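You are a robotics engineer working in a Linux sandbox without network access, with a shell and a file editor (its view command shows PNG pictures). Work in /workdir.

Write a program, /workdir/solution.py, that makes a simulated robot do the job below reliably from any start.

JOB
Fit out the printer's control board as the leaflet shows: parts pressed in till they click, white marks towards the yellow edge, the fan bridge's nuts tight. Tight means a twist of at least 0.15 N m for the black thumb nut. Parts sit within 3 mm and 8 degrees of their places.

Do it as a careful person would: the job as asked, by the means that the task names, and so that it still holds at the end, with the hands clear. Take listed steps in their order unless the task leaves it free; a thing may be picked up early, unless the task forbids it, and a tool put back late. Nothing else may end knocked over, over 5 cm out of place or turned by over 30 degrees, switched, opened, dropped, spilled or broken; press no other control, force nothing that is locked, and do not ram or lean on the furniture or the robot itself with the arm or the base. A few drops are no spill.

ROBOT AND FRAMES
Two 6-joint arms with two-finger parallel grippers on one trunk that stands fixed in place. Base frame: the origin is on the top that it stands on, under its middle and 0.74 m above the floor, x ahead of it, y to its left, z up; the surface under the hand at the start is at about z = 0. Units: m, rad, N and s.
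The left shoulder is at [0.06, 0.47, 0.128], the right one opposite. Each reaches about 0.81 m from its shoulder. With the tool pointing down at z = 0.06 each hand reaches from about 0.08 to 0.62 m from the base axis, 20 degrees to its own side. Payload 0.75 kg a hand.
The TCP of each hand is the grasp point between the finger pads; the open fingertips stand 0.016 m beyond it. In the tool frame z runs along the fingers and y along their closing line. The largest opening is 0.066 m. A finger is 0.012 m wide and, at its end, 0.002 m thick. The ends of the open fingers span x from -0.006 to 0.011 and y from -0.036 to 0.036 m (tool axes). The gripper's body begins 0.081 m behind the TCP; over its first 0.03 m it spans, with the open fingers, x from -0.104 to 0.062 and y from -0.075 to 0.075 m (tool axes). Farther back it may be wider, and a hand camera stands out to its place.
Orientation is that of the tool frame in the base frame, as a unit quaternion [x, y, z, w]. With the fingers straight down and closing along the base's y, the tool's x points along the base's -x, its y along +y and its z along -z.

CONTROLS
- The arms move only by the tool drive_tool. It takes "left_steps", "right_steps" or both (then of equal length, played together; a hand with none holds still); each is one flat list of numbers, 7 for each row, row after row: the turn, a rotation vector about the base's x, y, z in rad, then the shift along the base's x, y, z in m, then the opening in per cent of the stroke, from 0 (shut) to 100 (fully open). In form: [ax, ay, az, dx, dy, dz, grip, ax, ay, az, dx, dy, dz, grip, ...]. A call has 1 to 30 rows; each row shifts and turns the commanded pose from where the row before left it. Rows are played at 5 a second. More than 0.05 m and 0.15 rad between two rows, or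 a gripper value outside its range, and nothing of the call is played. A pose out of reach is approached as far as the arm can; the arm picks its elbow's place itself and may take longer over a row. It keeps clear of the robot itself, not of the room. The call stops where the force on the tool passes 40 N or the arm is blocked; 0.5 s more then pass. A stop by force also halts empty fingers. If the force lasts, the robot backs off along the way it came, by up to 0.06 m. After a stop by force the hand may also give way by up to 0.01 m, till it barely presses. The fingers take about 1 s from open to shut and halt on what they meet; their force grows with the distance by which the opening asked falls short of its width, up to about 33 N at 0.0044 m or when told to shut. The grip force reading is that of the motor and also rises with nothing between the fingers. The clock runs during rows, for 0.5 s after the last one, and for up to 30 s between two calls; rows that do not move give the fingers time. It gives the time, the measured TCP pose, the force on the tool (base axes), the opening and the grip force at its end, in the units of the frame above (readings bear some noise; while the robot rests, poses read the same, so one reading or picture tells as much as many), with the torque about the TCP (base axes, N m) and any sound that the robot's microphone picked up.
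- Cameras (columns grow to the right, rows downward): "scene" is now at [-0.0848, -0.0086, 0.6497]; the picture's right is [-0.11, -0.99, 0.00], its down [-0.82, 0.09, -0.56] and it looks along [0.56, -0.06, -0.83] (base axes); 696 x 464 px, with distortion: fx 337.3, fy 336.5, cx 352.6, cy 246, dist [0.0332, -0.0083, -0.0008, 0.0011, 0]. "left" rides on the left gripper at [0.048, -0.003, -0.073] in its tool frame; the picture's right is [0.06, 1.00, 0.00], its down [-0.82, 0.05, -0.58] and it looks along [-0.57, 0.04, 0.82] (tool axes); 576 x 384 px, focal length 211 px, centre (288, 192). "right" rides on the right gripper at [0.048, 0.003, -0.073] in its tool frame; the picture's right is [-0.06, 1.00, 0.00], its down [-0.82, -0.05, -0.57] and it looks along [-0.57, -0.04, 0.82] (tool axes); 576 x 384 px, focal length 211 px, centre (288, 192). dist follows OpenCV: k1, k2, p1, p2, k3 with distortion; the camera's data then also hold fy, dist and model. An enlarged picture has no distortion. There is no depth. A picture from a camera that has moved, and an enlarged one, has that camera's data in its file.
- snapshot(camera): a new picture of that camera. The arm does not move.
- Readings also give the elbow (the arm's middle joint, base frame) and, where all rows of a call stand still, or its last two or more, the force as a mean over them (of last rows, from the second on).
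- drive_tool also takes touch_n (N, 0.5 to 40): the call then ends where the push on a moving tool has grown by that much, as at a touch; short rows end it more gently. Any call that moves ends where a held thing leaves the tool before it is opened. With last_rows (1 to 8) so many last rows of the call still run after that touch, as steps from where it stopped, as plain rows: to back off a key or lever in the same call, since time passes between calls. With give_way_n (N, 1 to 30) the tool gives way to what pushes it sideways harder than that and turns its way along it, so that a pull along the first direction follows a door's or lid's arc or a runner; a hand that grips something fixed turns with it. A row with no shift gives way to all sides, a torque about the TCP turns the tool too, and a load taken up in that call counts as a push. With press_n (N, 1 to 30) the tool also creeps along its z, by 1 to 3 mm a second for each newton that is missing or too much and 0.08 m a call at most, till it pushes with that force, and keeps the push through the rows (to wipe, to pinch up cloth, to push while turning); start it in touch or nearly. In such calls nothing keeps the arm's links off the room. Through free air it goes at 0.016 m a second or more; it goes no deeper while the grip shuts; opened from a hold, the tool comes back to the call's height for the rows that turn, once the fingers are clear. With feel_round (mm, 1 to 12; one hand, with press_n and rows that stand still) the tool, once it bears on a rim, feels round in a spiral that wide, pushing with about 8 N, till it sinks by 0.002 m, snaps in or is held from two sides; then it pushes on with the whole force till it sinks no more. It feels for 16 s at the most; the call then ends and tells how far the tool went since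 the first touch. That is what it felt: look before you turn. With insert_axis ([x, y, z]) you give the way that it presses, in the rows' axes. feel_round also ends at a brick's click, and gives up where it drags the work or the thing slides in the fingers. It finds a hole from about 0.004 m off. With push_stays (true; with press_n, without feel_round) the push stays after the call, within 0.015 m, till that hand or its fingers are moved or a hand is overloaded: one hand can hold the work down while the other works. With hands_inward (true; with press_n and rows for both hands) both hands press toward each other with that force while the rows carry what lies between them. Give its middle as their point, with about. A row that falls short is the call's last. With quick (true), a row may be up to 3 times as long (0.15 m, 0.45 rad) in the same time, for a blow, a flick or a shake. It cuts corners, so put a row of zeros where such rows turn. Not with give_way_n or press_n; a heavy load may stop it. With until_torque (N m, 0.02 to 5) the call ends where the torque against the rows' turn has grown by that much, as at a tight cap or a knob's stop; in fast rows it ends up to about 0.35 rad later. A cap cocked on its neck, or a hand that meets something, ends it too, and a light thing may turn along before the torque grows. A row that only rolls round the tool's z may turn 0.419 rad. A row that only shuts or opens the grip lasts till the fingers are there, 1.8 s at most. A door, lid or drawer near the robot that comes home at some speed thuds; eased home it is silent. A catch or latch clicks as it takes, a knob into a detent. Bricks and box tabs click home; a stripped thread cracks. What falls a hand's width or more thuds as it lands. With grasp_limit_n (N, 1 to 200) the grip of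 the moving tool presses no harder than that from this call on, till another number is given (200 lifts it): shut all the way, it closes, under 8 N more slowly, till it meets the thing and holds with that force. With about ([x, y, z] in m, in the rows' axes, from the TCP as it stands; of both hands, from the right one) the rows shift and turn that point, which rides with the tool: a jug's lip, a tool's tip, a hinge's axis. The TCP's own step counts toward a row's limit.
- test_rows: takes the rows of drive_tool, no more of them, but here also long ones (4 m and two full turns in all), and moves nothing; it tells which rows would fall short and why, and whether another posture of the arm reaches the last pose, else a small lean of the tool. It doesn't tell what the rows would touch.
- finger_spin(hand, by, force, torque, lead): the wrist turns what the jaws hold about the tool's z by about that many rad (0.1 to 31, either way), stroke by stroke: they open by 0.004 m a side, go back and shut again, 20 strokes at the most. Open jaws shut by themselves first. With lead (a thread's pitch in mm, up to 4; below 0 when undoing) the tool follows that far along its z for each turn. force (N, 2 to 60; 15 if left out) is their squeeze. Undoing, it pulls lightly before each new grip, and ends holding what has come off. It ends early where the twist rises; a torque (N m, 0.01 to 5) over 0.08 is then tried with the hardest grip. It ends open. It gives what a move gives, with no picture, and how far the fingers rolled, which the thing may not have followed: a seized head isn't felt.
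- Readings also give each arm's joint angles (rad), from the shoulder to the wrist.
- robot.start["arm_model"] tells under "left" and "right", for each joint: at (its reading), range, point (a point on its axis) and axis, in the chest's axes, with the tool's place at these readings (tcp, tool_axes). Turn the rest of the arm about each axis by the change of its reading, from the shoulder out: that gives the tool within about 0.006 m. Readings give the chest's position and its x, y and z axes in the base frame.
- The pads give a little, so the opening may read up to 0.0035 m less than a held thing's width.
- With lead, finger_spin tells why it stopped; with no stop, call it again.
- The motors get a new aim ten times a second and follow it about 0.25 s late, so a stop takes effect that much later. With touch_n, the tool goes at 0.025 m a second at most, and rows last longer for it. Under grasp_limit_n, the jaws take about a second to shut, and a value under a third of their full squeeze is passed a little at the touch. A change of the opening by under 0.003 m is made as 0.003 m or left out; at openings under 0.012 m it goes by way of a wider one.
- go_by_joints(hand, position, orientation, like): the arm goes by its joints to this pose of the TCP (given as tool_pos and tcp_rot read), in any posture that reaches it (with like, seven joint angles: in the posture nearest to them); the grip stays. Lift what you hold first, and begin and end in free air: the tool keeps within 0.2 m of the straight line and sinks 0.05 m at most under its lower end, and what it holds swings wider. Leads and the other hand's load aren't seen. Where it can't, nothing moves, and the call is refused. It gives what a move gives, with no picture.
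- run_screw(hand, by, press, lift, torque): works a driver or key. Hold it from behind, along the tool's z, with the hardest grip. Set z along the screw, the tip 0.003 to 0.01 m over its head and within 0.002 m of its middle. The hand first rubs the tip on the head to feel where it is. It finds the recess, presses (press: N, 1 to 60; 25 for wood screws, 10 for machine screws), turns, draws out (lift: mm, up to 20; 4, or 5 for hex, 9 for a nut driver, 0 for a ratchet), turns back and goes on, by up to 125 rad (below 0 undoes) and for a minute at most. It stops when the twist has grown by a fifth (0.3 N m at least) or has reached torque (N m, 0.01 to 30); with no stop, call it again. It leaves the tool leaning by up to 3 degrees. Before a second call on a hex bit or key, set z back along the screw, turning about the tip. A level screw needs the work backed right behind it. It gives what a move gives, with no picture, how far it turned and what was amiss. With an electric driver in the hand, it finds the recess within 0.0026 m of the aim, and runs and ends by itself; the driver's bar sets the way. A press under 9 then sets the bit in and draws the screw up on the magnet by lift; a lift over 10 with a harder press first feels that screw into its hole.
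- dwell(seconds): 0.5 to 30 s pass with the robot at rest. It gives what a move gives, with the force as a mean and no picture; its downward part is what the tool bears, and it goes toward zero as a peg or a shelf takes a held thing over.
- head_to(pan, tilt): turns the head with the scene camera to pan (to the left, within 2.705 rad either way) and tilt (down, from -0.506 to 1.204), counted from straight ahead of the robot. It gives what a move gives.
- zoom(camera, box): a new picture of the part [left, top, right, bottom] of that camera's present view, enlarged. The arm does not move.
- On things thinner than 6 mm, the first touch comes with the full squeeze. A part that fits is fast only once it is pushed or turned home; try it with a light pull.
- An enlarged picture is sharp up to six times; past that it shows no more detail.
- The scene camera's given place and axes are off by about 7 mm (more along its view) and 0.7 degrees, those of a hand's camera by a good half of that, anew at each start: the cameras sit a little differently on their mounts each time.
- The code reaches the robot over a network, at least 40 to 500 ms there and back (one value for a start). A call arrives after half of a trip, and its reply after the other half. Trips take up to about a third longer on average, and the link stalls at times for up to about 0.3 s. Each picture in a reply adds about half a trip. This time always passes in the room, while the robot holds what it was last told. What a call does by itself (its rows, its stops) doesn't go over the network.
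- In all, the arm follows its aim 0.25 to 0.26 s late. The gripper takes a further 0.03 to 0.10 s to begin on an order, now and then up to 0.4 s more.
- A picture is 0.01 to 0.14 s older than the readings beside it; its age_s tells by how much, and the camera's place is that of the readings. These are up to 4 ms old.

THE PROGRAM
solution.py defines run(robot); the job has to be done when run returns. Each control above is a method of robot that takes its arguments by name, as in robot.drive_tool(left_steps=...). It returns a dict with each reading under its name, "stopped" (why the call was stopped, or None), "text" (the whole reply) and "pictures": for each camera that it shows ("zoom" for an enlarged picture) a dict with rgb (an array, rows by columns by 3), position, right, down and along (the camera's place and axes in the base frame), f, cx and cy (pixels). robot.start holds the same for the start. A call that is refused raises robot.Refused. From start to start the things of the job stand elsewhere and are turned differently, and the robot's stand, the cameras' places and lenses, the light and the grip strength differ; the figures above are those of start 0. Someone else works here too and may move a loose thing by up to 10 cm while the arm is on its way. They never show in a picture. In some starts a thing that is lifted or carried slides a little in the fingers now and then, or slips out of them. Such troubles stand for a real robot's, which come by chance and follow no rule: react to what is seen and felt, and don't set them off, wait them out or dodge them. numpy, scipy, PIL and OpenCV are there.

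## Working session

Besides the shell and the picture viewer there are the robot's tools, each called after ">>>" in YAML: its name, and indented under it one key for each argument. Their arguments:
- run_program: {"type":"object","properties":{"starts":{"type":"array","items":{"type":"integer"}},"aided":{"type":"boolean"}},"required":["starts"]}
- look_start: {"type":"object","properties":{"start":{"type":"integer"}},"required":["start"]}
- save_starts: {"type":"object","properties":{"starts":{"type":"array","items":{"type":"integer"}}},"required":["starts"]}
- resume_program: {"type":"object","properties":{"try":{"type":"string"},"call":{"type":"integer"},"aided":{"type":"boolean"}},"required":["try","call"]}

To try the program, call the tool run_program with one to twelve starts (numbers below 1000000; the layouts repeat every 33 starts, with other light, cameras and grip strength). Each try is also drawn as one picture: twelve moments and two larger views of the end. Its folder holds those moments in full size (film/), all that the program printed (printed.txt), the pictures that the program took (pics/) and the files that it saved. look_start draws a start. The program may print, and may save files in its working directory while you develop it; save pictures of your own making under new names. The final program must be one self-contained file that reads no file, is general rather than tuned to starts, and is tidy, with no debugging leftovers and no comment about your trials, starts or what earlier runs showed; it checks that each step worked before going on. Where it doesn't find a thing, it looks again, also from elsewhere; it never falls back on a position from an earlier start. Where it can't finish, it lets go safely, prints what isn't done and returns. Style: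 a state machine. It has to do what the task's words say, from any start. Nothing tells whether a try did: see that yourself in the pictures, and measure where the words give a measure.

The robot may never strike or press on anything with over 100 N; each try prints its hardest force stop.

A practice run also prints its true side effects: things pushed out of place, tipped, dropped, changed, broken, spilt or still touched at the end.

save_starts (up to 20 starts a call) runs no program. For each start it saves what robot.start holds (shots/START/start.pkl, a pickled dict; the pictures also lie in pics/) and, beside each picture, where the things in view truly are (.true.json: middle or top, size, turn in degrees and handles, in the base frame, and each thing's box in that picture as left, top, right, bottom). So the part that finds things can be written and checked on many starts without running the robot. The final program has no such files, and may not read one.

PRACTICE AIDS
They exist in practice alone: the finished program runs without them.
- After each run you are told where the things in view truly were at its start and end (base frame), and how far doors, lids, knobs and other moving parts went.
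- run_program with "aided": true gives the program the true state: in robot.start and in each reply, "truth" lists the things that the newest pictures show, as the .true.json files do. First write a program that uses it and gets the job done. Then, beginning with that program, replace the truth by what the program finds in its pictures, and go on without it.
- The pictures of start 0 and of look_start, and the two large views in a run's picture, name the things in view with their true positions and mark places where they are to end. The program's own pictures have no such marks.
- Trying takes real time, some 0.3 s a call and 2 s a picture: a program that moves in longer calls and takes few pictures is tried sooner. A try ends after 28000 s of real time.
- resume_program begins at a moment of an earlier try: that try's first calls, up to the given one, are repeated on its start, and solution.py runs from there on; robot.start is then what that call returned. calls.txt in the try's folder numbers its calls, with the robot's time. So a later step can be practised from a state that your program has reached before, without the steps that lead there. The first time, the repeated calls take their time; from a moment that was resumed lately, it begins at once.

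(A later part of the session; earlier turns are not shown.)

```bash
cd /workdir && cat src/10_geometry.py src/20_shapes.py src/30_vision.py
```

```text
"""Fits out the printer's control board as its leaflet shows.

Every part is found in the pictures by matching a solid model of it, picked up as it lies, passed
from hand to hand till it is held from its top, steered over its socket by the hand's camera and
pressed home. Lengths are in mm, angles in rad; a pose is a 4 x 4 matrix.
"""
import contextlib
import functools
import itertools
import os
from dataclasses import dataclass, field

os.environ.setdefault("OPENBLAS_NUM_THREADS", "1")

import cv2
import numpy as np
from scipy.spatial import ConvexHull
from scipy.spatial.transform import Rotation

cv2.setNumThreads(1)
RANDOM = np.random.default_rng(0)
X, Y, Z = np.eye(3)
DEG = np.pi / 180


# ---------------------------------------------------------------------------------------------
# Geometry
# ---------------------------------------------------------------------------------------------

def turn(vector):
    """Rotation matrix of a rotation vector."""
    return cv2.Rodrigues(np.asarray(vector, float))[0]


def turn_vector(R):
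    """Rotation vector of a rotation matrix."""
    return Rotation.from_matrix(R).as_rotvec()


def angle_between(A, B):
    """Angle between the orientations of two poses."""
    return float(np.arccos(np.clip((np.sum(A[:3, :3] * B[:3, :3]) - 1) / 2, -1, 1)))


def pose(R=None, at=(0, 0, 0)):
    T = np.eye(4)
    if R is not None:
        T[:3, :3] = R
    T[:3, 3] = at
    return T


def shift(by):
    return pose(None, by)


def inverse(T):
    return pose(T[:3, :3].T, -T[:3, :3].T @ T[:3, 3])


def carry(T, points):
    """The points, moved by the pose."""
    return np.asarray(points, float) @ T[:3, :3].T + T[:3, 3]


def nudge(step, pivot):
    """Pose that turns by step[:3] about the pivot and shifts by step[3:]."""
    R = turn(step[:3])
    return pose(R, pivot - R @ pivot + step[3:])


def gap(A, B, point=(0, 0, 0)):
    """Turn and shift that take pose A to pose B, the shift taken at a point that rides on them."""
    return np.r_[turn_vector(B[:3, :3] @ A[:3, :3].T), carry(B, point) - carry(A, point)]


def lever(arm):
    """Matrix that takes a turn and shift at one point to the turn and shift at a point `arm` away from it."""
    M = np.eye(6)
    M[3:, :3] = np.cross(arm, np.eye(3))
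    return M


def twice(R):
    """A rotation, applied to both the turn and the shift of a small move."""
    return np.kron(np.eye(2), R[:3, :3])


def unit(v):
    v = np.asarray(v, float)
    return v / (np.linalg.norm(v, axis=-1, keepdims=True) + 1e-12)


def norm(v):
    return float(np.linalg.norm(v))


def frame(z, y):
    """Orientation with this z axis, and its y axis as near to y as can be."""
    z = unit(z)
    x = unit(np.cross(y, z))
    return np.c_[x, np.cross(z, x), z]


def facing(z):
    """Some orientation with this z axis."""
    return frame(z, X if abs(unit(z)[0]) < 0.8 else Y)


def align(a, b):
    """Smallest rotation that takes direction a to direction b."""
    axis = np.cross(unit(a), unit(b))
    return turn(unit(axis) * np.arctan2(norm(axis), unit(a) @ unit(b)))


# ---------------------------------------------------------------------------------------------
# Solid models
# ---------------------------------------------------------------------------------------------

# Hue in degrees, its spread, and the saturation from which the colour counts.
HUES = {"red": (0, 12, 0.36), "orange": (26, 8, 0.48), "gold": (47, 9, 0.48), "green": (134, 12, 0.33),
        "board": (146, 16, 0.33), "teal": (182, 11, 0.48), "blue": (216, 15, 0.42), "purple": (268, 20, 0.3)}
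COLOURS = list(HUES) + ["black", "white", "metal"]


def block(x, y, z, colour, rounding=0.0):
    """A box; each of x, y, z is a (from, to) pair, or a width about zero."""
    spans = [(-s / 2, s / 2) if np.isscalar(s) else s for s in (x, y, z)]
    return np.array(list(itertools.product(*spans)), float), colour, rounding


def about(middle, width):
    return middle - width / 2, middle + width / 2


def column(x, y, radius, z, colour, sides=12, phase=0.0):
    angles = phase + np.arange(sides) * 2 * np.pi / sides
    return np.array([[x + radius * np.cos(a), y + radius * np.sin(a), h] for a in angles for h in z]), colour, 0.0


@dataclass
class Sight:
    """What an eye sees of a shape: points on its edges and points on its faces."""
    edge: np.ndarray
    tangent: np.ndarray
    edge_weight: np.ndarray
    face: np.ndarray
    colour: np.ndarray
    face_area: float
    outward: np.ndarray  # where an edge point goes if the solid looks thicker than it is


class Shape:
    """A union of convex solids, each given as (corners, colour, radius of its edges)."""

    def __init__(self, solids, spacing=1.0):
        self.solids, self.spacing = solids, spacing
        planes, self.first, colours, samples, offset = [], [], [], [], 0
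        for corners, colour, rounding in solids:
            faces = ConvexHull(corners).equations
            faces = faces[np.unique(np.round(faces, 5), axis=0, return_index=True)[1]]
            on = np.abs(corners @ faces[:, :3].T + faces[:, 3]) < 1e-4
            for a, b in itertools.combinations(range(len(faces)), 2):
                ends = np.flatnonzero(on[:, a] & on[:, b])
                if len(ends) == 2:
                    n = int(norm(corners[ends[0]] - corners[ends[1]]) / spacing + 0.45)
                    samples += [(*(ends + offset), len(planes) + a, len(planes) + b, (k + 0.5) / n, rounding)
                                for k in range(n)]
            self.first.append(len(planes))
            planes += list(faces)
            colours += [COLOURS.index(colour)] * len(faces)
            offset += len(corners)
        samples = np.array(samples)
        self.planes, self.plane_colour = np.array(planes), np.array(colours)
        self.owner = np.repeat(np.arange(len(solids)), np.diff(self.first + [len(planes)]))
        self.corners = np.vstack([solid[0] for solid in solids])
        self.ends, self.sides = samples[:, :2].astype(int), samples[:, 2:4].astype(int)
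        self.share, self.rounding = samples[:, 4:5], samples[:, 5]
        start, end = self.corners[self.ends[:, 0]], self.corners[self.ends[:, 1]]
        self.points, self.tangents = start + self.share * (end - start), unit(end - start)
        self.hull = self.corners[ConvexHull(self.corners).vertices]
        self.low, self.high = self.hull.min(0), self.hull.max(0)
        self.middle = (self.low + self.high) / 2
        self.radius = float(np.linalg.norm(self.hull - self.middle, axis=1).max())
        self.templates = {}
        spans = list(zip(self.first, self.first[1:] + [len(planes)]))
        self.spans, most = spans, max(b - a for a, b in spans)
        self.walls = np.array([self.planes[np.resize(np.arange(a, b), most)] for a, b in spans], "f").transpose(1, 0, 2)

    def distance(self, points):
        """How far points lie outside the shape, at least; below zero they are inside."""
        flat = np.reshape(points, (-1, 3)).astype("f")
        heights = self.walls[..., :3] @ flat.T + self.walls[..., 3:]
        return heights.max(0).min(0).reshape(np.shape(points)[:-1])

    def cast(self, eye, rays):
        """For rays from the eye: how many ray lengths away they hit, and which plane (-1: none)."""
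        slope = self.planes[:, :3].astype("f") @ rays.T.astype("f")
        slope[slope == 0] = 1e-9
        t = -(self.planes[:, :3] @ eye + self.planes[:, 3]).astype("f")[:, None] / slope
        entering = slope < 0
        t_in, t_out = np.where(entering, t, -np.inf), np.where(entering, np.inf, t)
        enter = np.array([t_in[a:b].max(0) for a, b in self.spans])
        leave = np.array([t_out[a:b].min(0) for a, b in self.spans])
        enter[(enter >= leave) | (enter <= 0)] = np.inf
        depth = enter.min(0)
        hit = (t_in == depth) & (self.owner[:, None] == enter.argmin(0))
        return depth, np.where(np.isfinite(depth), hit.argmax(0), -1)

    def sight(self, eye, rays, area, wanted=None, most=700):
        """Visible edge points and, where the rays hit, face points; `wanted` filters both."""
        towards = self.points - eye
        distance = np.linalg.norm(towards, axis=1)
        towards /= distance[:, None]
        na, nb = self.planes[self.sides[:, 0], :3], self.planes[self.sides[:, 1], :3]
        front_a, front_b = (na * towards).sum(1) < 0, (nb * towards).sum(1) < 0
        outline = front_a != front_b
        length = np.sqrt(np.maximum(0, 1 - (self.tangents * towards).sum(1) ** 2))
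        k = np.flatnonzero((front_a | front_b) & (outline | ((na * nb).sum(1) < 0.8)) & (length > 0.3))
        if wanted is not None:
            k = k[wanted(self.points[k])]
        thinning = max(1.0, len(k) / most)
        k = k[(np.arange(int(len(k) / thinning)) * thinning).astype(int)]
        out = (na + nb)[k]
        across = unit(np.cross(self.tangents[k], towards[k]))
        across *= np.sign((out * across).sum(1) + 1e-9)[:, None]
        probes = [(self.points[k] + side * across - eye) / distance[k, None] for side in (-0.12, 0.12)]
        depth, plane = self.cast(eye, np.vstack(probes + [rays]))
        n = len(k)
        inner, outer, hit = plane[:n], plane[n:2 * n], plane[2 * n:] >= 0
        own = self.owner[self.sides[k, 0]]
        seen = np.minimum(depth[:n], depth[n:2 * n]) > distance[k] - 1.0
        seen &= ((inner >= 0) & (self.owner[inner] == own)) | ((outer >= 0) & (self.owner[outer] == own))
        alike = (inner >= 0) & (outer >= 0) & (self.plane_colour[inner] == self.plane_colour[outer])
        seen &= ~(alike & ((self.planes[inner, :3] * self.planes[outer, :3]).sum(1) > 0.9))
        inset = np.where(outline[k, None], (np.maximum((out * across).sum(1), 1) - 1)[:, None] * across, 0.29 * out)
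        edge = self.points[k] - self.rounding[k, None] * inset
        weight = np.where(alike, 0.45, 1.0) * length[k] * self.spacing * thinning
        face, colour = eye + rays[hit] * depth[2 * n:][hit, None], self.plane_colour[plane[2 * n:][hit]]
        if wanted is not None and len(face):
            keep = wanted(face)
            face, colour = face[keep], colour[keep]
        return Sight(edge[seen], self.tangents[k][seen], weight[seen], face, colour, area, (across * outline[k, None])[seen])

    def rays_from(self, eye, count):
        """A grid of about `count` rays over the shape, and the area that each stands for."""
        R = facing(self.middle - eye)
        distance = norm(self.middle - eye)
        local = (self.hull - eye) @ R
        spread = local[:, :2] / local[:, 2:] * distance
        return ray_grid(spread.min(0), spread.max(0), distance, count, R)


def ray_grid(low, high, distance, count, R):
    """Rays through a rectangle at this distance along R's z axis, on a staggered grid."""
    k = np.arange(count) + 0.5
    grid = low + np.c_[k / count, (k * 0.6180339887) % 1] * (high - low)
    return unit(np.c_[grid, np.full(count, distance)]) @ R.T, float(np.prod(high - low)) / count


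# ---------------------------------------------------------------------------------------------
# Matching models to pictures
# ---------------------------------------------------------------------------------------------

def ramp(value, middle, width):
    return np.clip((value - middle) / width + 0.5, 0, 1)


def colour_maps(rgb, sheen=0.0):
    """For each colour, how much every pixel looks like it, if it may be paler by a share; a lit white is about 1."""
    hue, saturation, value = cv2.split(cv2.cvtColor(np.ascontiguousarray(rgb, "f") + 0.02, cv2.COLOR_RGB2HSV))
    maps = [np.exp(-0.5 * (((hue - h + 180) % 360 - 180) / spread) ** 4 / 4) * ramp(saturation / (1 - sheen), least, 0.2)
            * ramp(value, 0.08, 0.06) for h, spread, least in HUES.values()]
    plain = 1 - ramp(saturation, 0.33, 0.2)
    dark = 1 - ramp(value, 0.52, 0.3)
    return np.array(maps + [dark * np.maximum(plain, 1 - ramp(value, 0.15, 0.1)),
                            plain * ramp(value, 0.3, 0.3), 0.5 + 0.2 * plain], "f")


class Picture:
    """A pinhole picture, balanced to white, with the pose of its camera in the base frame."""

    def __init__(self, rgb, focal, centre, camera):
        self.rgb, self.focal, self.centre, self.camera = rgb, float(focal), np.array(centre, float), camera
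        self.size = np.array(rgb.shape[1::-1])
        self._tone = None

    @classmethod
    def of(cls, shot, white):
        u, _, vt = np.linalg.svd(np.c_[shot["right"], shot["down"], shot["along"]])
        rgb = shot["rgb"]
        if "dist" in shot:
            lens = np.array([[shot["f"], 0, shot["cx"]], [0, shot["fy"], shot["cy"]], [0, 0, 1.0]])
            pinhole = lens.copy()
            pinhole[1, 1] = shot["f"]
            rgb = cv2.undistort(rgb, lens, np.array(shot["dist"], float), None, pinhole)
        return cls(rgb.astype("f") / np.asarray(white, "f"), shot["f"], (shot["cx"] - 0.5, shot["cy"] - 0.5),
                   pose(u @ vt, 1000 * np.array(shot["position"])))

    @property
    def tone(self):
        """The picture with its shadows lifted, for finding edges."""
        if self._tone is None:
            self._tone = cv2.GaussianBlur(np.sqrt(self.rgb + 0.02) * 230, (0, 0), 0.8)
        return self._tone

    def project(self, points):
        """Pixels of points in the camera's frame."""
        return self.focal * points[..., :2] / np.maximum(points[..., 2:], 1.0) + self.centre

    def ray(self, pixel):
        pixel = np.asarray(pixel, float)
        return unit(np.concatenate([(pixel - self.centre) / self.focal, np.ones(pixel.shape[:-1] + (1,))], -1))

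    def shows(self, points, margin=3):
        pixel = self.project(points)
        return (points[..., 2] > 15) & np.all((pixel >= margin) & (pixel <= self.size - 1 - margin), axis=-1)

    def scaled(self, factor):
        size = np.maximum(8, np.round(self.size * factor)).astype(int)
        factor = size[0] / self.size[0]
        rgb = cv2.resize(self.rgb, None, fx=factor, fy=factor, interpolation=cv2.INTER_AREA)
        return Picture(rgb, self.focal * factor, (self.centre + 0.5) * factor - 0.5, self.camera)

    def window(self, target, half_width, scale):
        """A square picture that looks straight at a point of the camera's frame, `scale` pixels to the mm."""
        focal, half = scale * norm(target), int(half_width * scale)
        source = self.scaled(1.5 * focal / self.focal) if focal < 0.6 * self.focal else self
        R = align(Z, target)
        lens = [np.array([[f, 0, c[0]], [0, f, c[1]], [0, 0, 1.0]])
                for f, c in ((source.focal, source.centre), (focal, (half, half)))]
        rgb = cv2.warpPerspective(source.rgb, lens[0] @ R @ np.linalg.inv(lens[1]), (2 * half + 1,) * 2,
                                  flags=cv2.INTER_LINEAR | cv2.WARP_INVERSE_MAP, borderMode=cv2.BORDER_REPLICATE)
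        return Picture(rgb, focal, (half, half), self.camera @ pose(R)), pose(R)


class Cues:
    """Maps that score a model's face points by their colour and its edge points by their direction."""
< truncated lines 339-415 >
    colour: float = 0.0     # share of its visible faces that have their colour
    score: float = 0.0      # evidence in all, to rank poses of one model in one picture
    seen: float = 0.0       # mm of visible edge
    information: np.ndarray = field(default_factory=lambda: np.zeros((6, 6)))
    pull: np.ndarray = field(default_factory=lambda: np.zeros(6))  # of the picture on the pose, against the prior

    @property
    def good(self):
        return self.seen > 20 and (self.edges > 0.55 or self.edges > 0.4 and self.edges + self.colour > 0.9)

    @property
    def covariance(self):
        """Of the turn about the fit's pivot and of the shift, in the model's axes."""
        return np.linalg.inv(self.information + np.diag([4.0] * 3 + [1e-3] * 3))

    def weighed(self, expected, covariance, pivot, scale_error=0.008):
        """Weighs it against an expected pose. Returns the likeliest pose, its covariance, and the log of the odds."""
        noise = doubt(0.3 * DEG, 0.1, self.pose, scale_error * norm(self.pose[:3, 3]))
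        damping = np.linalg.inv(np.eye(6) + self.information @ noise @ noise.T)
        information, hold = damping @ self.information, np.linalg.inv(covariance)
        back = gap(np.eye(4), inverse(self.pose) @ expected, pivot)
        pull, after = damping @ self.pull + hold @ back, np.linalg.inv(information + hold)
        odds = (pull @ after @ pull - back @ hold @ back - np.linalg.slogdet(np.eye(6) + covariance @ information)[1]) / 2
        return self.pose @ nudge(after @ pull, pivot), after, odds


class Matcher:
    """Fits one shape to one picture. `hidden` are (shape, pose in the camera's frame) that may cover it."""

    def __init__(self, picture, shape, near, hidden=(), margin=10.0):
        self.picture, self.shape, self.hidden = picture, shape, hidden
        self.large = shape.radius > 60
        if self.large:
            self.coarse, self.to_coarse = picture.scaled(min(1.0, 260 / picture.size[0])), np.eye(4)
        else:
            self.coarse, from_coarse = picture.window(near, shape.radius + margin, 2.0)
            self.to_coarse = inverse(from_coarse)
        self.cues = Cues(self.coarse, surroundings=not self.large)

    def nearness(self, T):
        """How much larger the shape looks at this pose than at the distance that scores are reckoned for."""
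        return 1.0 if self.large else self.coarse.focal / 2 / norm(carry(T, self.shape.middle))

    def sight(self, T, faces, edges):
        eye = inverse(T)[:3, 3]

        def wanted(points):
            points = carry(T, points)
            keep = self.picture.shows(points)
            for shape, place in self.hidden:
                k = np.flatnonzero(keep & shape_may_cover(shape, place, points))
                if len(k):
                    keep[k] = shape.cast(inverse(place)[:3, 3], points[k] @ place[:3, :3])[0] > 0.995
            return keep

        if self.large:
            distance = norm(carry(T, self.shape.middle))
            low, high = [(self.picture.size * s - self.picture.centre) / self.picture.focal * distance for s in (0, 1)]
            corners = carry(T, self.shape.hull)
            if corners[:, 2].min() > 15:
                spread = corners[:, :2] / corners[:, 2:] * distance
                low, high = np.maximum(low, spread.min(0)), np.minimum(high, spread.max(0))
            rays, area = ray_grid(low, np.maximum(high, low + 1), distance, 2 * faces, T[:3, :3].T)
        else:
            rays, area = self.shape.rays_from(eye, faces)
        return self.shape.sight(eye, rays, area, wanted, edges)

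    def search(self, T, pivot, spread, rounds=(2.0, 2.0, 1.2, 1.2, 0.7), count=150):
        """Seeks the best pose near T. `spread` is the doubt in turn about the pivot and in shift."""
        sight = self.sight(T, 260, 320)
        if len(sight.edge) < 8:
            return T
        start = self.to_coarse @ T
        score, centre = self.cues.scorer(start, sight), carry(start, pivot)
        root = twice(start) @ spread
        pixel = norm(centre) / self.coarse.focal
        reach = np.sqrt((root[3:5] ** 2).sum(1)).max()
        mean, scatter = np.zeros(6), np.eye(6)
        if reach > 2 * pixel:
            line = np.linspace(-2.5, 2.5, int(np.clip(5 * reach / (2 * pixel), 5, 31)) | 1)
            across = np.linalg.svd(root[3:5])[2][:2]
            tries = np.array(list(itertools.product(line, line))) @ across
            mean = tries[np.argmax(score(tries @ root.T, centre, rounds[0]) - 0.004 * (tries ** 2).sum(1))]
            scatter -= across.T @ across * (1 - min(1.0, 2.5 * pixel / reach))
        for blur in rounds:
            tries = mean + RANDOM.normal(size=(count, 6)) @ scatter.T
            tries[0] = mean
            order = np.argsort(0.002 * (tries ** 2).sum(1) - score(tries @ root.T, centre, blur))
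            best, weight = tries[order[:count // 10]], np.linspace(2, 0.2, count // 10)
            drift = best - mean
            mean = weight @ best / weight.sum()
            scatter = np.linalg.cholesky(0.75 * (drift.T * weight) @ drift / weight.sum() + 0.2 * scatter @ scatter.T
                                         + 1e-6 * np.eye(6))
        return inverse(self.to_coarse) @ nudge(root @ mean, centre) @ start

    def edge_offsets(self, T, sight, reach):
        """Seeks each edge point's edge across its direction: the normals, offsets in pixels and contrasts."""
        picture, points = self.picture, carry(T, sight.edge)
        pixel = picture.project(points)
        along = unit(picture.project(points + 0.1 * sight.tangent @ T[:3, :3].T) - pixel)
        normal = np.c_[-along[:, 1], along[:, 0]]
        step = max(0.6, reach / 9)
        offsets = np.arange(-int(reach / step) - 2, int(reach / step) + 3) * step
        line = (pixel[:, None] + offsets[None, :, None] * normal[:, None]).astype("f")
        stride = max(1.3, 0.25 * picture.focal / points[:, 2].mean())
        profiles = [cv2.remap(picture.tone, line + (s * stride * along[:, None]).astype("f"), None, cv2.INTER_LINEAR,
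                              borderMode=cv2.BORDER_REPLICATE) for s in (-1, 0, 1)]
        mean = sum(profiles) / 3
        rise, aslant = (mean[:, 2:] - mean[:, :-2]) / (2 * step), (profiles[2] - profiles[0])[:, 1:-1] / (2 * stride)
        contrast = np.sqrt(np.einsum("ijk,ijk->ij", rise, rise))
        clean = contrast - 1.5 * np.sqrt(np.einsum("ijk,ijk->ij", aslant, aslant))
        offsets = offsets[1:-1]
        peak = (contrast[:, 1:-1] >= contrast[:, :-2]) & (contrast[:, 1:-1] >= contrast[:, 2:])
        merit = peak * np.sqrt(np.clip(clean[:, 1:-1], 0, 25)) * np.exp(-(offsets[1:-1] / reach) ** 2)
        row, k = np.arange(len(pixel)), merit.argmax(1) + 1
        a, b, c = contrast[row, k - 1], contrast[row, k], contrast[row, k + 1]
        offset = offsets[k] + step * np.clip(0.5 * (a - c) / (a - 2 * b + c - 1e-6), -0.5, 0.5)
        return normal, offset, np.where(merit.max(1) > 0, clean[row, k], 0) * picture.shows(points)

    def jacobian(self, T, points, normal, pivot):
        """Pixels that edge points move along their normals per turn about the pivot and shift, in model axes."""
        seen = carry(T, points)
        depth = seen[:, 2:]
        pull = self.picture.focal * np.c_[normal / depth, -(normal * seen[:, :2]).sum(1)[:, None] / depth ** 2]
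        pull = pull @ T[:3, :3]
        return np.c_[np.cross(points - pivot, pull), pull]

    def refine(self, T, pivot, spread, prior=None, reaches=(1.2, 0.7, 0.4), most=700):
        """Draws the model's edges onto the picture's. `reaches` are in mm; the pose `prior` holds it lightly."""
        prior = T if prior is None else prior
        hold = np.diag([0.0] * 6 + [EDGE_BIAS ** -2])
        hold[:6, :6] = np.linalg.inv(spread @ spread.T)
        scale = self.picture.focal / norm(carry(T, pivot))
        sight = None
        for n, reach in enumerate(reaches):
            if n % 2 == 0:
                sight = self.sight(T, 300 if n >= len(reaches) - 2 else 1, most)
            if len(sight.edge) < 8:
                return Fit(T)
            reach = max(reach * scale, 1.5 + reach * 1.5)
            for _ in range(2):
                normal, offset, contrast = self.edge_offsets(T, sight, reach)
                J = self.jacobian(T, sight.edge, normal, pivot)
                J = np.c_[J, (J[:, 3:] * sight.outward).sum(1)]
                found = np.clip((contrast - 0.7) / 2.5, 0, 1)
                trust = found * sight.edge_weight / (3 * max(1.0, 0.12 * scale) ** 2)
                back, step = np.r_[gap(np.eye(4), inverse(T) @ prior, pivot), 0], np.zeros(7)
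                for width in (0.6, 0.35, 0.22, 0.22):
                    weight = trust / (1 + ((offset - J @ step) / (width * reach)) ** 2) ** 2
                    information = (J.T * weight) @ J
                    step = np.linalg.solve(information + hold, (J.T * weight) @ offset + hold @ back)
                T = T @ nudge(step[:6], pivot)
        information = information[:6, :6] - np.outer(information[6, :6], information[6, :6]) / (information + hold)[6, 6]
        match = found * np.exp(-0.5 * ((offset - J @ step) / max(0.7, 0.14 * scale)) ** 2)
        pixel = self.coarse.project(carry(self.to_coarse @ T, sight.face))
        colour = self.cues.lookup(0.7, sight.colour, pixel[:, 0], pixel[:, 1])
        length, size = sight.edge_weight.sum(), self.nearness(T)
        return Fit(T, float(match @ sight.edge_weight / length), float(np.mean(colour > -0.2)) if len(colour) else 0.0,
                   float(colour.sum() * sight.face_area * size ** 2 + EDGE_WORTH * (match - 0.35) @ sight.edge_weight * size),
                   float(length), information, (hold @ (step - back))[:6])

    def track(self, T, spread, pivot=None, tries=3, enough=0.7):
        """The best fit near the expected pose T."""
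        pivot = self.shape.middle if pivot is None else pivot
        fits = [self.refine(T, pivot, spread)]
        for _ in range(tries):
            if len(fits) > 1 and max(fits, key=lambda fit: fit.score).edges > enough:
                break
            fits.append(self.refine(self.search(T, pivot, spread), pivot, spread, T))
        return max(fits, key=lambda fit: fit.score)

    def templates(self, distance):
        """The shape as seen from all round: per view its orientation, flat points, colours, directions, weights."""
        key = 170.0 if distance < 350 else 750.0
        if key not in self.shape.templates:
            views = []
            for k in np.arange(110) + 0.5:
                height, bearing = 1 - k / 55, k * 2.399963
                flat = np.sqrt(1 - height ** 2)
                R = facing([flat * np.cos(bearing), flat * np.sin(bearing), height]).T
                eye = self.shape.middle - key * R[2]
                sight = self.shape.sight(eye, *self.shape.rays_from(eye, 70), most=150)
                local = (np.vstack([sight.face, sight.edge]) - eye) @ R.T
                along = sight.tangent @ R.T
                weight = np.r_[np.full(len(sight.face), sight.face_area), EDGE_WORTH * sight.edge_weight]
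                views.append((R, (key * (local[:, 0] + 1j * local[:, 1]) / local[:, 2]).astype("F"), sight.colour,
                              np.arctan2(along[:, 1], along[:, 0]), weight.astype("f")))
            self.shape.templates[key] = views
        return self.shape.templates[key]

    def recognise(self, symmetry, slack=2.0, keep=10):
        """Fits the shape, in any orientation, to what lies in the middle of the window. The best come first."""
        distance = self.coarse.focal / 2.0
        rolls = np.arange(24) * np.pi / 12
        line = np.arange(-slack, slack + 0.1, 2.0)
        shifts = (line[:, None] + 1j * line).ravel().astype("F")
        guesses = []
        for R, flat, colours, directions, weight in self.templates(distance):
            body = colours == np.bincount(colours).argmax()
            offset = flat[:len(colours)][body].mean()
            spots = 2.0 * (np.exp(1j * rolls).astype("F")[:, None, None] * (flat - offset) + shifts[:, None])
            layers = self.cues.layers(colours, directions + rolls[:, None])[:, None]
            half = np.float32(self.coarse.centre[0])
            scores = self.cues.lookup(2.0, layers, spots.real + half, spots.imag + half) @ weight
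            for k in np.argsort(-scores.max(1))[:3]:
                at = shifts[scores[k].argmax()] - np.exp(1j * rolls[k]) * offset
                guesses.append((scores[k].max(), turn(rolls[k] * Z) @ R, [at.real, at.imag, distance]))
        chosen = []
        for _, R, at in sorted(guesses, key=lambda guess: -guess[0]):
            T = inverse(self.to_coarse) @ pose(R, at) @ shift(-self.shape.middle)
            if all(angle_between(T @ S, other) > 28 * DEG for other in chosen for S in symmetry):
                chosen.append(T)
                if len(chosen) == keep:
                    break
        return chosen


def patch_near(picture, colour, near, reach):
    """The middle of the largest patch of a colour near a point of the camera's frame, and its area."""
    window, from_window = picture.window(near, reach, 2.0)
    mask = cv2.GaussianBlur(Cues(window).sharp[COLOURS.index(colour)], (0, 0), 1.5) > 0.1
    count, _, stats, middles = cv2.connectedComponentsWithStats(mask.astype("u1"))
    if count < 2:
        return near, 0.0
    k = 1 + np.argmax(stats[1:, 4] * np.exp(-((middles[1:] - window.centre) ** 2).sum(1) / 2 / 24 ** 2))
    return from_window[:3, :3] @ window.ray(middles[k]) * norm(near), stats[k, 4] / 4


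def locate(picture, kind, near, hidden):
    """The best fit of a kind of part, in any orientation, at a patch of its colour."""
    shape, fits = kind.shape, []
    matcher = Matcher(picture, shape, near, hidden)
    for T in matcher.recognise(kind.symmetry):
        spread = doubt(0.16, 1.5, T, 0.04 * norm(near))
        T = matcher.search(T, shape.middle, spread, (2.0, 1.2, 1.2, 0.7), 100)
        fits.append(matcher.refine(T, shape.middle, spread, most=400))
    fits = sorted(fits, key=lambda fit: -fit.score)[:2]
    guesses = [fit.pose @ S for fit in fits for S in (np.eye(4), kind.flip) if S is not None]
    fits += [matcher.track(T, doubt(0.07, 1.0, T, 0.03 * norm(near)), tries=1) for T in guesses]
    return max(fits, key=lambda fit: fit.score)


def shape_may_cover(shape, place, points):
    """Whether the rays to these points of the camera's frame pass the shape's bounding sphere."""
    middle = carry(place, shape.middle)
    rays = unit(points)
    return np.linalg.norm(middle - (rays @ middle)[:, None] * rays, axis=1) < shape.radius


def doubt(angle, distance, T=None, depth=None):
    """Spread of a pose in model axes; with `depth`, that is the doubt along the camera's line of sight."""
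    spread = np.diag([angle] * 3 + [distance] * 3).astype(float)
    if depth is not None:
        ray = unit(inverse(T)[:3, 3])
        spread[3:, 3:] += (depth - distance) * np.outer(ray, ray)
    return spread
```

```bash
cd /workdir && cat src/35_things.py src/40_kinematics.py src/50_rig.py
```

```text
# ---------------------------------------------------------------------------------------------
# The things of the job, as the leaflet shows them
# ---------------------------------------------------------------------------------------------
# The board's frame has its origin in the middle of its top, x away from the yellow edge and y to the left.
# A part's frame is parallel to that when the part is fitted, with its origin on the socket's mouth.

HALF_TURN = pose(turn(np.pi * Z))


@dataclass
class Grip:
    """Two parallel faces to pinch: the closing axis, and the box between them."""
    axis: int
    low: tuple
    high: tuple
    cost: float = 0.0


@dataclass(eq=False)
class Kind:
    name: str
    colour: str
    shape: Shape        # how it looks
    body: Shape         # the room that it takes
    grips: list
    symmetry: list
    top: tuple = None   # where a fingertip presses it home
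    flip: np.ndarray = None  # a turn after which it looks nearly, but not quite, the same

    @property
    def stem(self):
        """How far it reaches into its socket."""
        return -self.shape.low[2]


def header(axis, count, apart):
    """Two rows of pins along the x or y axis, each in a black strip."""
    def oriented(along, across, z, colour):
        return block(*((along, across) if axis == 0 else (across, along)), z, colour)

    solids = []
    for row in (-apart / 2, apart / 2):
        solids.append(oriented(2.54 * count - 0.05, about(row, 2.4), (0, 2.4), "black"))
        solids += [oriented(about(2.54 * (k - (count - 1) / 2), 0.64), about(row, 0.64), (-6.05, 0), "gold")
                   for k in range(count)]
    return solids


def driver(colour):
    card, sink = block(21.45, 15.45, (2.4, 4.1), colour, 0.3), (-4.15, 9.75)
    looks = [card, block(sink, 12.9, (4.1, 6.5), colour), block((-10, -6.6), 8.8, (4.1, 5.25), "white")]
    looks += [block(sink, about(3.567 * (k - 1.5), 2.2), (6.5, 16.9), colour) for k in range(4)]
    body = [block(21.45, 15.45, (0, 4.1), colour), block(sink, 12.9, (4.1, 16.9), colour),
            block(18.5, 13.4, (-6.05, 0), colour)]
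    grips = [Grip(1, (-4.15, -6.45, 7), (9.75, 6.45, 16.9)), Grip(0, (-4.15, -6.45, 7), (9.75, 6.45, 16.9), 0.3),
             Grip(0, (-10.7, -7.7, 0.5), (10.7, 7.7, 4.1), 0.2), Grip(1, (-10.7, -7.7, 0.5), (10.7, 7.7, 4.1), 0.2)]
    return Kind(f"{colour} driver", colour, Shape(looks + header(0, 8, 12.7), 0.8), Shape(body, 2), grips,
                [np.eye(4)], (1, 0, 16.9), HALF_TURN)


def module(name, colour, length, pins, fittings):
    looks = [block(20.6, length, (2.4, 4), colour, 0.3), block((-7.2, -3.8), 16, (4, 5.5), "white")]
    body = [block(20.6, length, (0, 4), colour), block(12, 11, (4, 7), colour),
            block(15.9, 2.54 * pins - 1.9, (-6.05, 0), colour)]
    box = (-10.3, -length / 2, 0.5), (10.3, length / 2, 4)
    return Kind(name, colour, Shape(looks + fittings + header(1, pins, 15.24), 0.8), Shape(body, 2),
                [Grip(0, *box, 0.2), Grip(1, *box)], [np.eye(4)], (0, 0, 7), HALF_TURN)


def relay():
    case = block(16, 22, (0, 24), "black", 0.9)
    blades = [block(7, about(y, 1), (-8.3, 0), "gold") for y in (-6.1, 6.1)]
    label, box = block(8, 14, (23.9, 24.1), "metal"), ((-8, -11, 0), (8, 11, 24))
    return Kind("relay", "black", Shape([case, label] + blades, 0.8), Shape([case, block(7, 13.2, (-8.3, 0), "gold")], 2),
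                [Grip(0, *box), Grip(1, *box)], [np.eye(4), HALF_TURN], (0, 0, 24))


def fuse(name, colour):
    looks = [block(18.5, 4.5, (0, 10.8), colour, 0.5), block(19, 5.2, (10.8, 12.3), colour, 0.4)]
    looks += [block(about(x, 5.1), 0.7, (-6.5, 0), "metal") for x in (-4.6, 4.6)]
    body = [block(18.5, 4.5, (0, 12.3), colour), block(14.3, 0.7, (-6.5, 0), colour)]
    box = (-9.25, -2.25, 0), (9.25, 2.25, 12.3)
    return Kind(f"{name} fuse", colour, Shape(looks, 0.8), Shape(body, 2), [Grip(0, *box), Grip(1, *box)],
                [np.eye(4), HALF_TURN], (0, 0, 12.3))


def terminal_block(colour, ways):
    width = 7.6 * ways - 0.2
    body = [block(12.8, width, (0, 14.9), colour, 0.6), block(6.9, width - 4, (-8, 0), colour, 0.5)]
    looks = [block((-6.3, -2.7), width - 2.6, (14.9, 15.9), "white")]
    for y in 7.6 * (np.arange(ways) - (ways - 1) / 2):
        looks += [column(2, y, 2.3, (14.8, 15.1), "metal", 10), block((-6.6, -6), about(y, 4.2), (3, 7.4), "black")]
    box = (-6.4, -width / 2, 0), (6.4, width / 2, 14.9)
    return Kind(f"{colour} terminal block", colour, Shape(body + looks, 0.8), Shape(body, 2),
                [Grip(0, *box), Grip(1, *box)], [np.eye(4)], (0, 0, 14.9), HALF_TURN)


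def stick():
    solids = [block(17, 7.6, (0, 31.5), "teal", 1.6), block(8.4, 2.5, (-6.5, 0), "metal", 0.5)]
    box = (-8.5, -3.8, 1), (8.5, 3.8, 30.5)
    return Kind("stick", "teal", Shape(solids, 0.8), Shape(solids, 2), [Grip(0, *box), Grip(1, *box)],
                [np.eye(4), HALF_TURN], (0, 0, 31.5))


def bridge():
    solids = [block(46, 216, (0, 4), "white")] + [block(40, about(y, 40), (4, 14), "black", 0.3) for y in (-30, 30)]
    marks = [column(0, y, 8, (14, 14.1), "white") for y in (-30, 30)] + [column(0, y, 3.3, (4, 4.1), "metal") for y in (-95, 95)]
    return Kind("fan bridge", "black", Shape(solids + marks, 1.5), Shape(solids, 4), [Grip(0, (-23, -7, 0), (23, 7, 4))],
                [np.eye(4), HALF_TURN])


def thumb_nut():
    section = [(x, y, z) for y in (-2.3, 2.3) for z, reach in ((0, 11.8), (12.6, 11.8), (14, 10.2)) for x in (-reach, reach)]
    ribs = [(np.array(section) @ turn(k * np.pi / 5 * Z).T, "black", 0.0) for k in range(5)]
    rings = [column(0, 0, 10.5, (0, 14), "black", 20), column(0, 0, 6, (-0.05, 14.05), "gold", 20), column(0, 0, 3.9, (-0.1, 14.1), "black", 10)]
    return Kind("thumb nut", "black", Shape(ribs + rings, 1.0), Shape([column(0, 0, 11.9, (0, 14), "black", 20)], 3),
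                [Grip(1, (-4, -11.9, 0), (4, 11.9, 12.6)), Grip(2, (-9, -9, 0), (9, 9, 14), 0.3)],
                [pose(turn(k * np.pi / 5 * Z)) for k in range(10)], flip=pose(turn(np.pi * X), 14 * Z))


DRIVERS = {colour: driver(colour) for colour in ("blue", "gold", "red")}
PROCESSOR = module("processor", "blue", 43.6, 16, [block(11.8, 10.8, (4, 7.05), "black"),
                                                   block(8.4, (14.5, 21.3), (4, 7.05), "metal", 0.3),
                                                   block(8.6, about(-14, 3.5), (4, 6.1), "metal", 0.5)])
WIRELESS = module("wireless module", "purple", 25.8, 9, [block(12, 11, (4, 7), "metal", 0.3)])
STICK, RELAY, BRIDGE, NUT = stick(), relay(), bridge(), thumb_nut()
FUSES = [fuse("red", "red"), fuse("blue", "blue"), fuse("yellow", "gold")]
GREEN_BLOCK, ORANGE_BLOCK = terminal_block("green", 2), terminal_block("orange", 3)

BOARD_HEIGHT = 63.0
STUD = 12.0  # length of the threaded studs on the posts
POSTS = [np.array([44.0, y, 33.0]) for y in (95, -95)]


def board_shapes():
    """The board as it looks, the room that it takes on its power supply, and the fittings on it."""
    def socket(x, y, depth, width, height, colour):
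        return block(about(x, depth), about(y, width), (0, height), colour)

    sockets = [socket(44, 32 * k + row, 22.24, 4.85, 8.34, colour) for row in (-6.35, 6.35)
               for k, colour in zip(range(2, -3, -1), ("blue", "blue", "gold", "gold", "red"))]
    sockets += [socket(row, y, 4.75, length, 7.91, "black") for row in (-7.6, 7.6) for y, length in ((48, 42.35), (-3, 24.58))]
    sockets += [socket(0, y, 18, 24, 9.67, "white") for y in (-44, -81)] + [socket(0, 92, 12.43, 6.7, 8.64, "metal")]
    sockets += [socket(-44, y, 20.82, 7.51, 8.59, "black") for y in (90, 68, 46)]
    sockets += [socket(-44, y, 11.48, width, 9.13, "black") for y, width in ((16, 15.74), (-13, 15.74), (-47, 23.34), (-84, 23.34))]
    posts = [solid for x, y, top in POSTS for solid in (column(x, y, 6, (0, top), "metal", 6),
                                                        column(x, y, 2.96, (top, top + STUD), "metal", 16))]
    plate = [block((-61.1, 69.7), 211.8, (-2.5, 0), "board"), block((-61.1, 71.5), 217.6, (-5, -2.49), "black"),
             block((-68.4, -61.1), 217.6, (-9.7, 0), "gold")]
    supply = block((-68.4, 71.5), 217.6, (-BOARD_HEIGHT, 0), "metal")
    return Shape(plate + sockets + posts, 2), Shape([supply] + sockets + posts, 3), Shape(plate[2:] + sockets + posts, 20)


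BOARD, BOARD_BODY, FITTINGS = board_shapes()
SUPPLY = Shape([block((-61, 65), 207, (-BOARD_HEIGHT, -5), "metal")], 50)
MAT = Shape([block((-143, 141), 732, (-BOARD_HEIGHT, 8 - BOARD_HEIGHT), "white")], 3)
HOLDERS = Shape([block(about(-91.8, 25.5), about(y, 12.3), (-55, -49), "white") for y in (-156, -196, -236)]
                + [block(about(-31.5, 18.4), about(y, width), (-55, -47.3), "white")
                   for y, width in ((-156, 22.5), (-211, 22.5), (-266, 30.4), (-321, 30.4))]
                + [block(about(-90, 19.6), about(-301, 13.7), (-55, -48.5), "white")], 3)

# What goes where, in the leaflet's order.
PLAN = ([(DRIVERS[colour], (44, y, 8.34)) for colour, y in zip(("blue", "blue", "gold", "gold", "red"), range(64, -65, -32))]
        + [(PROCESSOR, (0, 48, 7.91)), (WIRELESS, (0, -3, 7.91))]
        + [(STICK, (0, 92, 8.64)), (RELAY, (0, -44, 9.67)), (RELAY, (0, -81, 9.67))]
        + [(kind, (-44, y, 8.59)) for kind, y in zip(FUSES, (90, 68, 46))]
        + [(kind, (-44, y, 9.13)) for kind, y in ((GREEN_BLOCK, 16), (GREEN_BLOCK, -13), (ORANGE_BLOCK, -47), (ORANGE_BLOCK, -84))]
        + [(BRIDGE, (44, 0, 33))] + [(NUT, post + 4 * Z) for post in POSTS])


# ---------------------------------------------------------------------------------------------
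# The gripper
# ---------------------------------------------------------------------------------------------

TIP = np.array([3.2, 0.0, 16.0])  # middle of the fingertips, in the tool's frame
FULL_OPENING = 66.0


def finger(side):
    """One finger of the shut gripper, as two solids between sections (z, x from, x to, y from, y to)."""
    tip, waist = (16, -1.8, 8.2, 0, 1.6), (-24, -16.2, 16.7, 4.05, 18.8)
    rear = [waist, (-45, -24, 29, 6, 28), (-54, -27, 31, 7, 28), (-63, -24, 26, 7.9, 28)]
    return [(np.array([[x, side * y, z] for z, *span in sections for x in span[:2] for y in span[2:]], float), "black", 0.0)
            for sections in ([tip, waist], rear)]


FINGERS = {side: Shape(finger(side), 2) for side in (-1, 1)}
PALM = Shape([block((-22, 24), 150, (-111, -80), "black"), block((-22, 24), 122, (-80, -63), "black"),
              block((22, 70), 22, (-94, -68), "black"), block((-112, -22), 50, (-150, -92), "black"),
              block((-30, 26), 72, (-200, -111), "black")], 8)


def finger_ends(opening):
    """The wedges in which both fingers end, as one shape."""
    return Shape([(finger(side)[0][0] + side * opening / 2 * Y, "black", 0.0) for side in (-1, 1)], 0.7)


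def finger_places(opening):
    """Both fingers with their poses in the tool's frame."""
    return [(shape, shift(side * opening / 2 * Y)) for side, shape in FINGERS.items()]
# ---------------------------------------------------------------------------------------------
# Kinematics
# ---------------------------------------------------------------------------------------------

SHOULDERS = {"left": np.array([60.0, 470.0, 128.0]), "right": np.array([60.0, -470.0, 128.0])}
UPPER_ARM, UPPER_BEND, FOREARM, WRIST_TO_TCP = 305.85, 0.196, 300.0, 199.7
# Joints: waist, shoulder, elbow, forearm roll, wrist pitch, wrist roll. The wrist never passes straight.
JOINT_LOW = np.array([-2.6, -1.6, 0.25, -2.9, 0.3, -2.9])
JOINT_HIGH = np.array([2.6, 1.15, 2.95, 2.9, 2.1, 2.9])
JOINT_AXES = (2, 1, 1, 2, 1, 2)
DOWN = np.diag([-1.0, 1.0, -1.0])


def spin(axis, angle):
    """Rotation matrices about one of the three axes, for an array of angles."""
    angle = np.asarray(angle, float)
    R = np.zeros(angle.shape + (3, 3))
    a, b = (axis + 1) % 3, (axis + 2) % 3
    R[..., axis, axis] = 1
    R[..., a, a] = R[..., b, b] = np.cos(angle)
    R[..., b, a] = np.sin(angle)
    R[..., a, b] = -R[..., b, a]
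    return R


def links(hand, joints):
    """Poses of the six links, each at its joint, and of the tool; for an array of postures."""
    joints = np.asarray(joints, float)
    T = np.broadcast_to(shift(SHOULDERS[hand]), joints.shape[:-1] + (4, 4))
    lengths = {2: UPPER_ARM * np.array([np.sin(UPPER_BEND), 0, np.cos(UPPER_BEND)]), 3: FOREARM * Z}
    chain = []
    for k, axis in enumerate(JOINT_AXES):
        step = np.broadcast_to(shift(lengths.get(k, 0)), T.shape).copy()
        step[..., :3, :3] = spin(axis, joints[..., k])
        T = T @ step
        chain.append(T)
    return chain + [T @ shift(WRIST_TO_TCP * Z)]


def forward(hand, joints):
    return links(hand, joints)[-1]


def backward(hand, T):
    """Joints for an array of tool poses; an arm that would have to be longer is stretched straight."""
    R = T[..., :3, :3]
    wrist = T[..., :3, 3] - WRIST_TO_TCP * R[..., 2] - SHOULDERS[hand]
    out, span = np.hypot(wrist[..., 0], wrist[..., 1]), np.linalg.norm(wrist, axis=-1)
    waist = np.arctan2(wrist[..., 1], wrist[..., 0])
    bend = np.arccos(np.clip((span ** 2 - UPPER_ARM ** 2 - FOREARM ** 2) / (2 * UPPER_ARM * FOREARM), -1, 1))
    lean = np.arctan2(out, wrist[..., 2]) - np.arctan2(FOREARM * np.sin(bend), UPPER_ARM + FOREARM * np.cos(bend))
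    W = np.swapaxes(spin(2, waist) @ spin(1, lean + bend), -1, -2) @ R
    return np.stack([waist, lean - UPPER_BEND, bend + UPPER_BEND, np.arctan2(W[..., 1, 2], W[..., 0, 2]),
                     np.arccos(np.clip(W[..., 2, 2], -1, 1)), np.arctan2(W[..., 2, 1], -W[..., 2, 0])], -1)


def leeway(joints):
    """How far the joint nearest to its limit is from it; below zero, the posture is out of range."""
    return np.minimum(joints - JOINT_LOW, JOINT_HIGH - joints).min(-1)


def joint_effects(hand, joints, point):
    """Turn, and shift of a point that rides on the tool, per rad of each joint (one column each)."""
    chain = links(hand, joints)
    axes = np.array([T[:3, axis] for T, axis in zip(chain, JOINT_AXES)])
    return np.c_[axes, np.cross(axes, point - np.array([T[:3, 3] for T in chain[:6]]))].T


def gravity_loads(hand, joints):
    """Torque of the arm's weight about each joint, in N m."""
    chain = links(hand, joints)
    weights = [(1, (30, 0, 200), 8.0), (2, (0, 0, 140), 7.0), (4, (0, 0, 40), 2.0), (5, (-12, 0, 85), 7.0)]
    loads = np.zeros(np.shape(joints))
    for link, middle, newtons in weights:
        at = chain[link][..., :3, :3] @ np.array(middle, float) + chain[link][..., :3, 3]
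        for k in range(1, link + 1):
            reach, axis = (at - chain[k][..., :3, 3]) / 1000, chain[k][..., :3, JOINT_AXES[k]]
            loads[..., k] += newtons * (reach[..., 0] * axis[..., 1] - reach[..., 1] * axis[..., 0])
    return loads
# ---------------------------------------------------------------------------------------------
# The robot
# ---------------------------------------------------------------------------------------------

class Trouble(Exception):
    """A step did not work out."""


SAG = np.zeros(6)  # rad that each joint gives per N m of load
GAINS = np.array([43.0, 265, 227, 10, 37, 10])  # N m that each motor pulls with per rad that it is off its aim


class Camera:
    """Takes pictures. `mount` is its pose on whatever carries it."""

    def __init__(self, robot, name):
        shot = robot.start["pictures"][name]
        self.robot, self.name = robot, name
        self.white = np.percentile(shot["rgb"].reshape(-1, 3), 98, axis=0)
        self.lens = Picture.of(shot, self.white)
        self.barrel = np.array(shot.get("dist", (0, 0))[:2], float)
        self.mount = self.lens.camera

    @property
    def pose(self):
        return self.mount

    def snapshot(self):
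        return self.develop(self.robot.snapshot(camera=self.name)["pictures"][self.name])

    def close_up(self, points):
        """An enlarged picture that holds these points of the base frame."""
        seen = carry(inverse(self.pose), np.reshape(points, (-1, 3)))
        flat = seen[:, :2] / np.maximum(seen[:, 2:], 15)
        square = np.minimum((flat ** 2).sum(1, keepdims=True), 2)
        pixels = self.lens.focal * flat * (1 + self.barrel[0] * square + self.barrel[1] * square ** 2) + self.lens.centre
        size, low, high = self.lens.size, pixels.min(0), pixels.max(0)
        half = np.ceil(size[0] * np.clip(((high - low) / size).max(), 1 / 6, 1) / 6) * np.array([3, 2])
        corner = np.round(np.clip((low + high) / 2, half, size - half) - half)
        box = [int(value) for value in (*corner, *(corner + 2 * half))]
        return self.develop(self.robot.zoom(camera=self.name, box=box)["pictures"]["zoom"])

    def develop(self, shot):
        picture = Picture.of(shot, self.white)
        picture.camera = self.pose
        return picture


class Arm(Camera):
    """An arm with its camera. `motors` are its joints as read, `joints` as they truly stand."""

    def __init__(self, robot, name):
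        super().__init__(robot, name)
        self.offsets = np.zeros(6)
        self.read(robot.start)
        self.mount = inverse(self.tool) @ self.mount
        self.aim = self.motors.copy()   # the joints that the motors pull towards
        self.grip = self.opening        # the opening asked for
        self.load = None                # the part that it holds, if any
        side = np.sign(SHOULDERS[name][1])
        self.home = backward(name, pose(DOWN, (300, side * 560, 250)))

    def read(self, reply):
        self.motors = backward(self.name, pose(Rotation.from_quat(reply[self.name + "_tcp_rot"]).as_matrix(),
                                               1000 * np.array(reply[self.name + "_tool_pos"])))
        self.opening = 1000 * reply[self.name + "_opening"]
        self.force = np.array(reply.get(self.name + "_mean force", reply[self.name + "_wrist_force"]))
        self.update()

    def update(self):
        self.joints = self.motors + self.slack(self.motors)
        self.tool = forward(self.name, self.joints)

    def slack(self, joints):
        return self.offsets + SAG * gravity_loads(self.name, joints)

    @property
    def pose(self):
        return self.tool @ self.mount

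    def fingers(self):
        """The fingers, with their poses in the base frame."""
        return [(shape, self.tool @ place) for shape, place in finger_places(self.opening)]

    def dead_band(self):
        """How far each joint stays behind its aim, for friction."""
        wrist = self.tool[:3, 3] - WRIST_TO_TCP * self.tool[:3, 2] - SHOULDERS[self.name]
        return np.array([2.3, 2 + 0.022 * norm(wrist[:2]), 5.5, 3, 3, 2.3]) / 1000

    def line(self, goal, stride):
        """Postures along a straight way of the fingertips to a tool pose, at most `stride` mm apart."""
        step, tips = gap(self.tool, goal, TIP), carry(self.tool, TIP)
        count = int(max(norm(step[3:]) / stride, norm(step[:3]) / 0.1)) + 1
        return backward(self.name, np.array([nudge(step * k / count, tips) @ self.tool for k in range(1, count + 1)]))


class Rig:
    """The robot's calls, with the joints' friction allowed for."""

    def __init__(self, robot):
        self.robot = robot
        self.clicks = 0
        self.arms = [Arm(robot, "left"), Arm(robot, "right")]
        self.scene = Camera(robot, "scene")

    def other(self, arm):
        return self.arms[1 - self.arms.index(arm)]

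    def call(self, control, **arguments):
        try:
            reply = getattr(self.robot, control)(**arguments)
        except self.robot.Refused as refusal:
            raise Trouble(f"{control} was refused: {refusal}") from None
        for arm in self.arms:
            arm.read(reply)
        self.clicks += "snap" in reply["text"]
        return reply

    def rows(self, arm, steps, **options):
        """Plays steps (turn, shift in mm) of one arm's aim, with its grip as set."""
        grip = float(np.clip(100 * arm.grip / FULL_OPENING, 0, 100))
        flat = [float(value) for step in steps for value in (*step[:3], *(np.array(step[3:]) / 1000), grip)]
        return self.call("drive_tool", **{arm.name + "_steps": flat}, **options)

    def follow(self, arm, postures, rest=0, **options):
        """Leads an arm through these postures, one to a row. Returns the last reply."""
        band, start = arm.dead_band(), arm.motors
        last, aim, steps = start, arm.aim, []
        lead, pushed = np.clip(aim - start, -band, band), np.zeros(6, bool)
        for wanted in postures - arm.slack(postures):
            moving = np.abs(wanted - last) > 0.0006
            lead, pushed = np.where(moving, np.sign(wanted - last) * band, lead), pushed | moving
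            last = np.where(moving, wanted, last)
            step = gap(forward(arm.name, aim), forward(arm.name, last + lead))
            pieces = int(max(norm(step[:3]) / 0.145, norm(step[3:]) / 48)) + 1
            steps += [step / pieces] * pieces
            aim = last + lead
        steps += [np.zeros(6)] * rest
        for first in range(0, len(steps), 30):
            reply = self.rows(arm, steps[first:first + 30], **options)
            if reply["stopped"]:
                arm.aim = arm.motors.copy()
                return reply
        arm.aim = np.where(pushed, arm.motors + lead, np.clip(aim, arm.motors - band, arm.motors + band))
        return reply

    def move(self, arm, goal, stride=12.0, rest=1):
        """Moves the tool straight to a pose."""
        postures = arm.line(goal, stride)
        if leeway(postures).min() < -0.1 or norm(gap(forward(arm.name, postures[-1]), goal)[3:]) > 1:
            raise Trouble("a pose is out of reach")
        if self.follow(arm, postures, rest)["stopped"]:
            raise Trouble("the arm met something")

    def settle(self, arm, goal, across=0.6, along=1.0, tries=6, points=(TIP,)):
        """Corrects the tool till some points of it are within so many mm of their goals, across and along the fingers."""
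        for attempt in range(tries + 1):
            errors = np.array([gap(arm.tool, goal, point) for point in points]) @ twice(goal)
            ease = 1 + 0.15 * max(0, attempt - 2)
            if (np.hypot(*errors[:, 3:5].T).max() < across * ease and np.abs(errors[:, 5]).max() < along * ease
                    and norm(errors[0, :3]) < 1.2 * DEG):
                return True
            if attempt < tries:
                self.move(arm, goal)
        return False

    def withdraw(self, arm, way, stride=12.0):
        """Shifts the tool, as far as the arm reaches."""
        postures = np.clip(arm.line(shift(way) @ arm.tool, stride), JOINT_LOW - 0.08, JOINT_HIGH + 0.08)
        if self.follow(arm, postures, 1)["stopped"]:
            raise Trouble("the arm met something")

    def push(self, arm, point, forces, sways=None):
        """Presses at a point with one force after the other, a row each, while the aim sways by small moves."""
        effects, band = joint_effects(arm.name, arm.joints, point), arm.dead_band()
        aim, steps = arm.aim, []
        for force, sway in zip(forces, np.zeros((len(forces), 6)) if sways is None else sways):
            strain = effects[3:].T @ force / 1000 / GAINS
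            wanted = arm.motors + strain + np.clip(2 * strain, -band, band) + np.linalg.solve(effects, sway)
            steps.append(gap(forward(arm.name, aim), forward(arm.name, wanted)))
            aim = wanted
        reply = self.rows(arm, steps)
        arm.aim = arm.motors.copy() if reply["stopped"] else aim
        return reply

    def relax(self, arm):
        """Takes all push off the tool."""
        step = gap(forward(arm.name, arm.aim), forward(arm.name, arm.motors))
        arm.aim = arm.motors.copy()
        self.rows(arm, [step / 2] * 2)

    def set_grip(self, arm, opening, **options):
        arm.grip = float(np.clip(opening, 0, FULL_OPENING))
        return self.rows(arm, [np.zeros(6)], **options)
```

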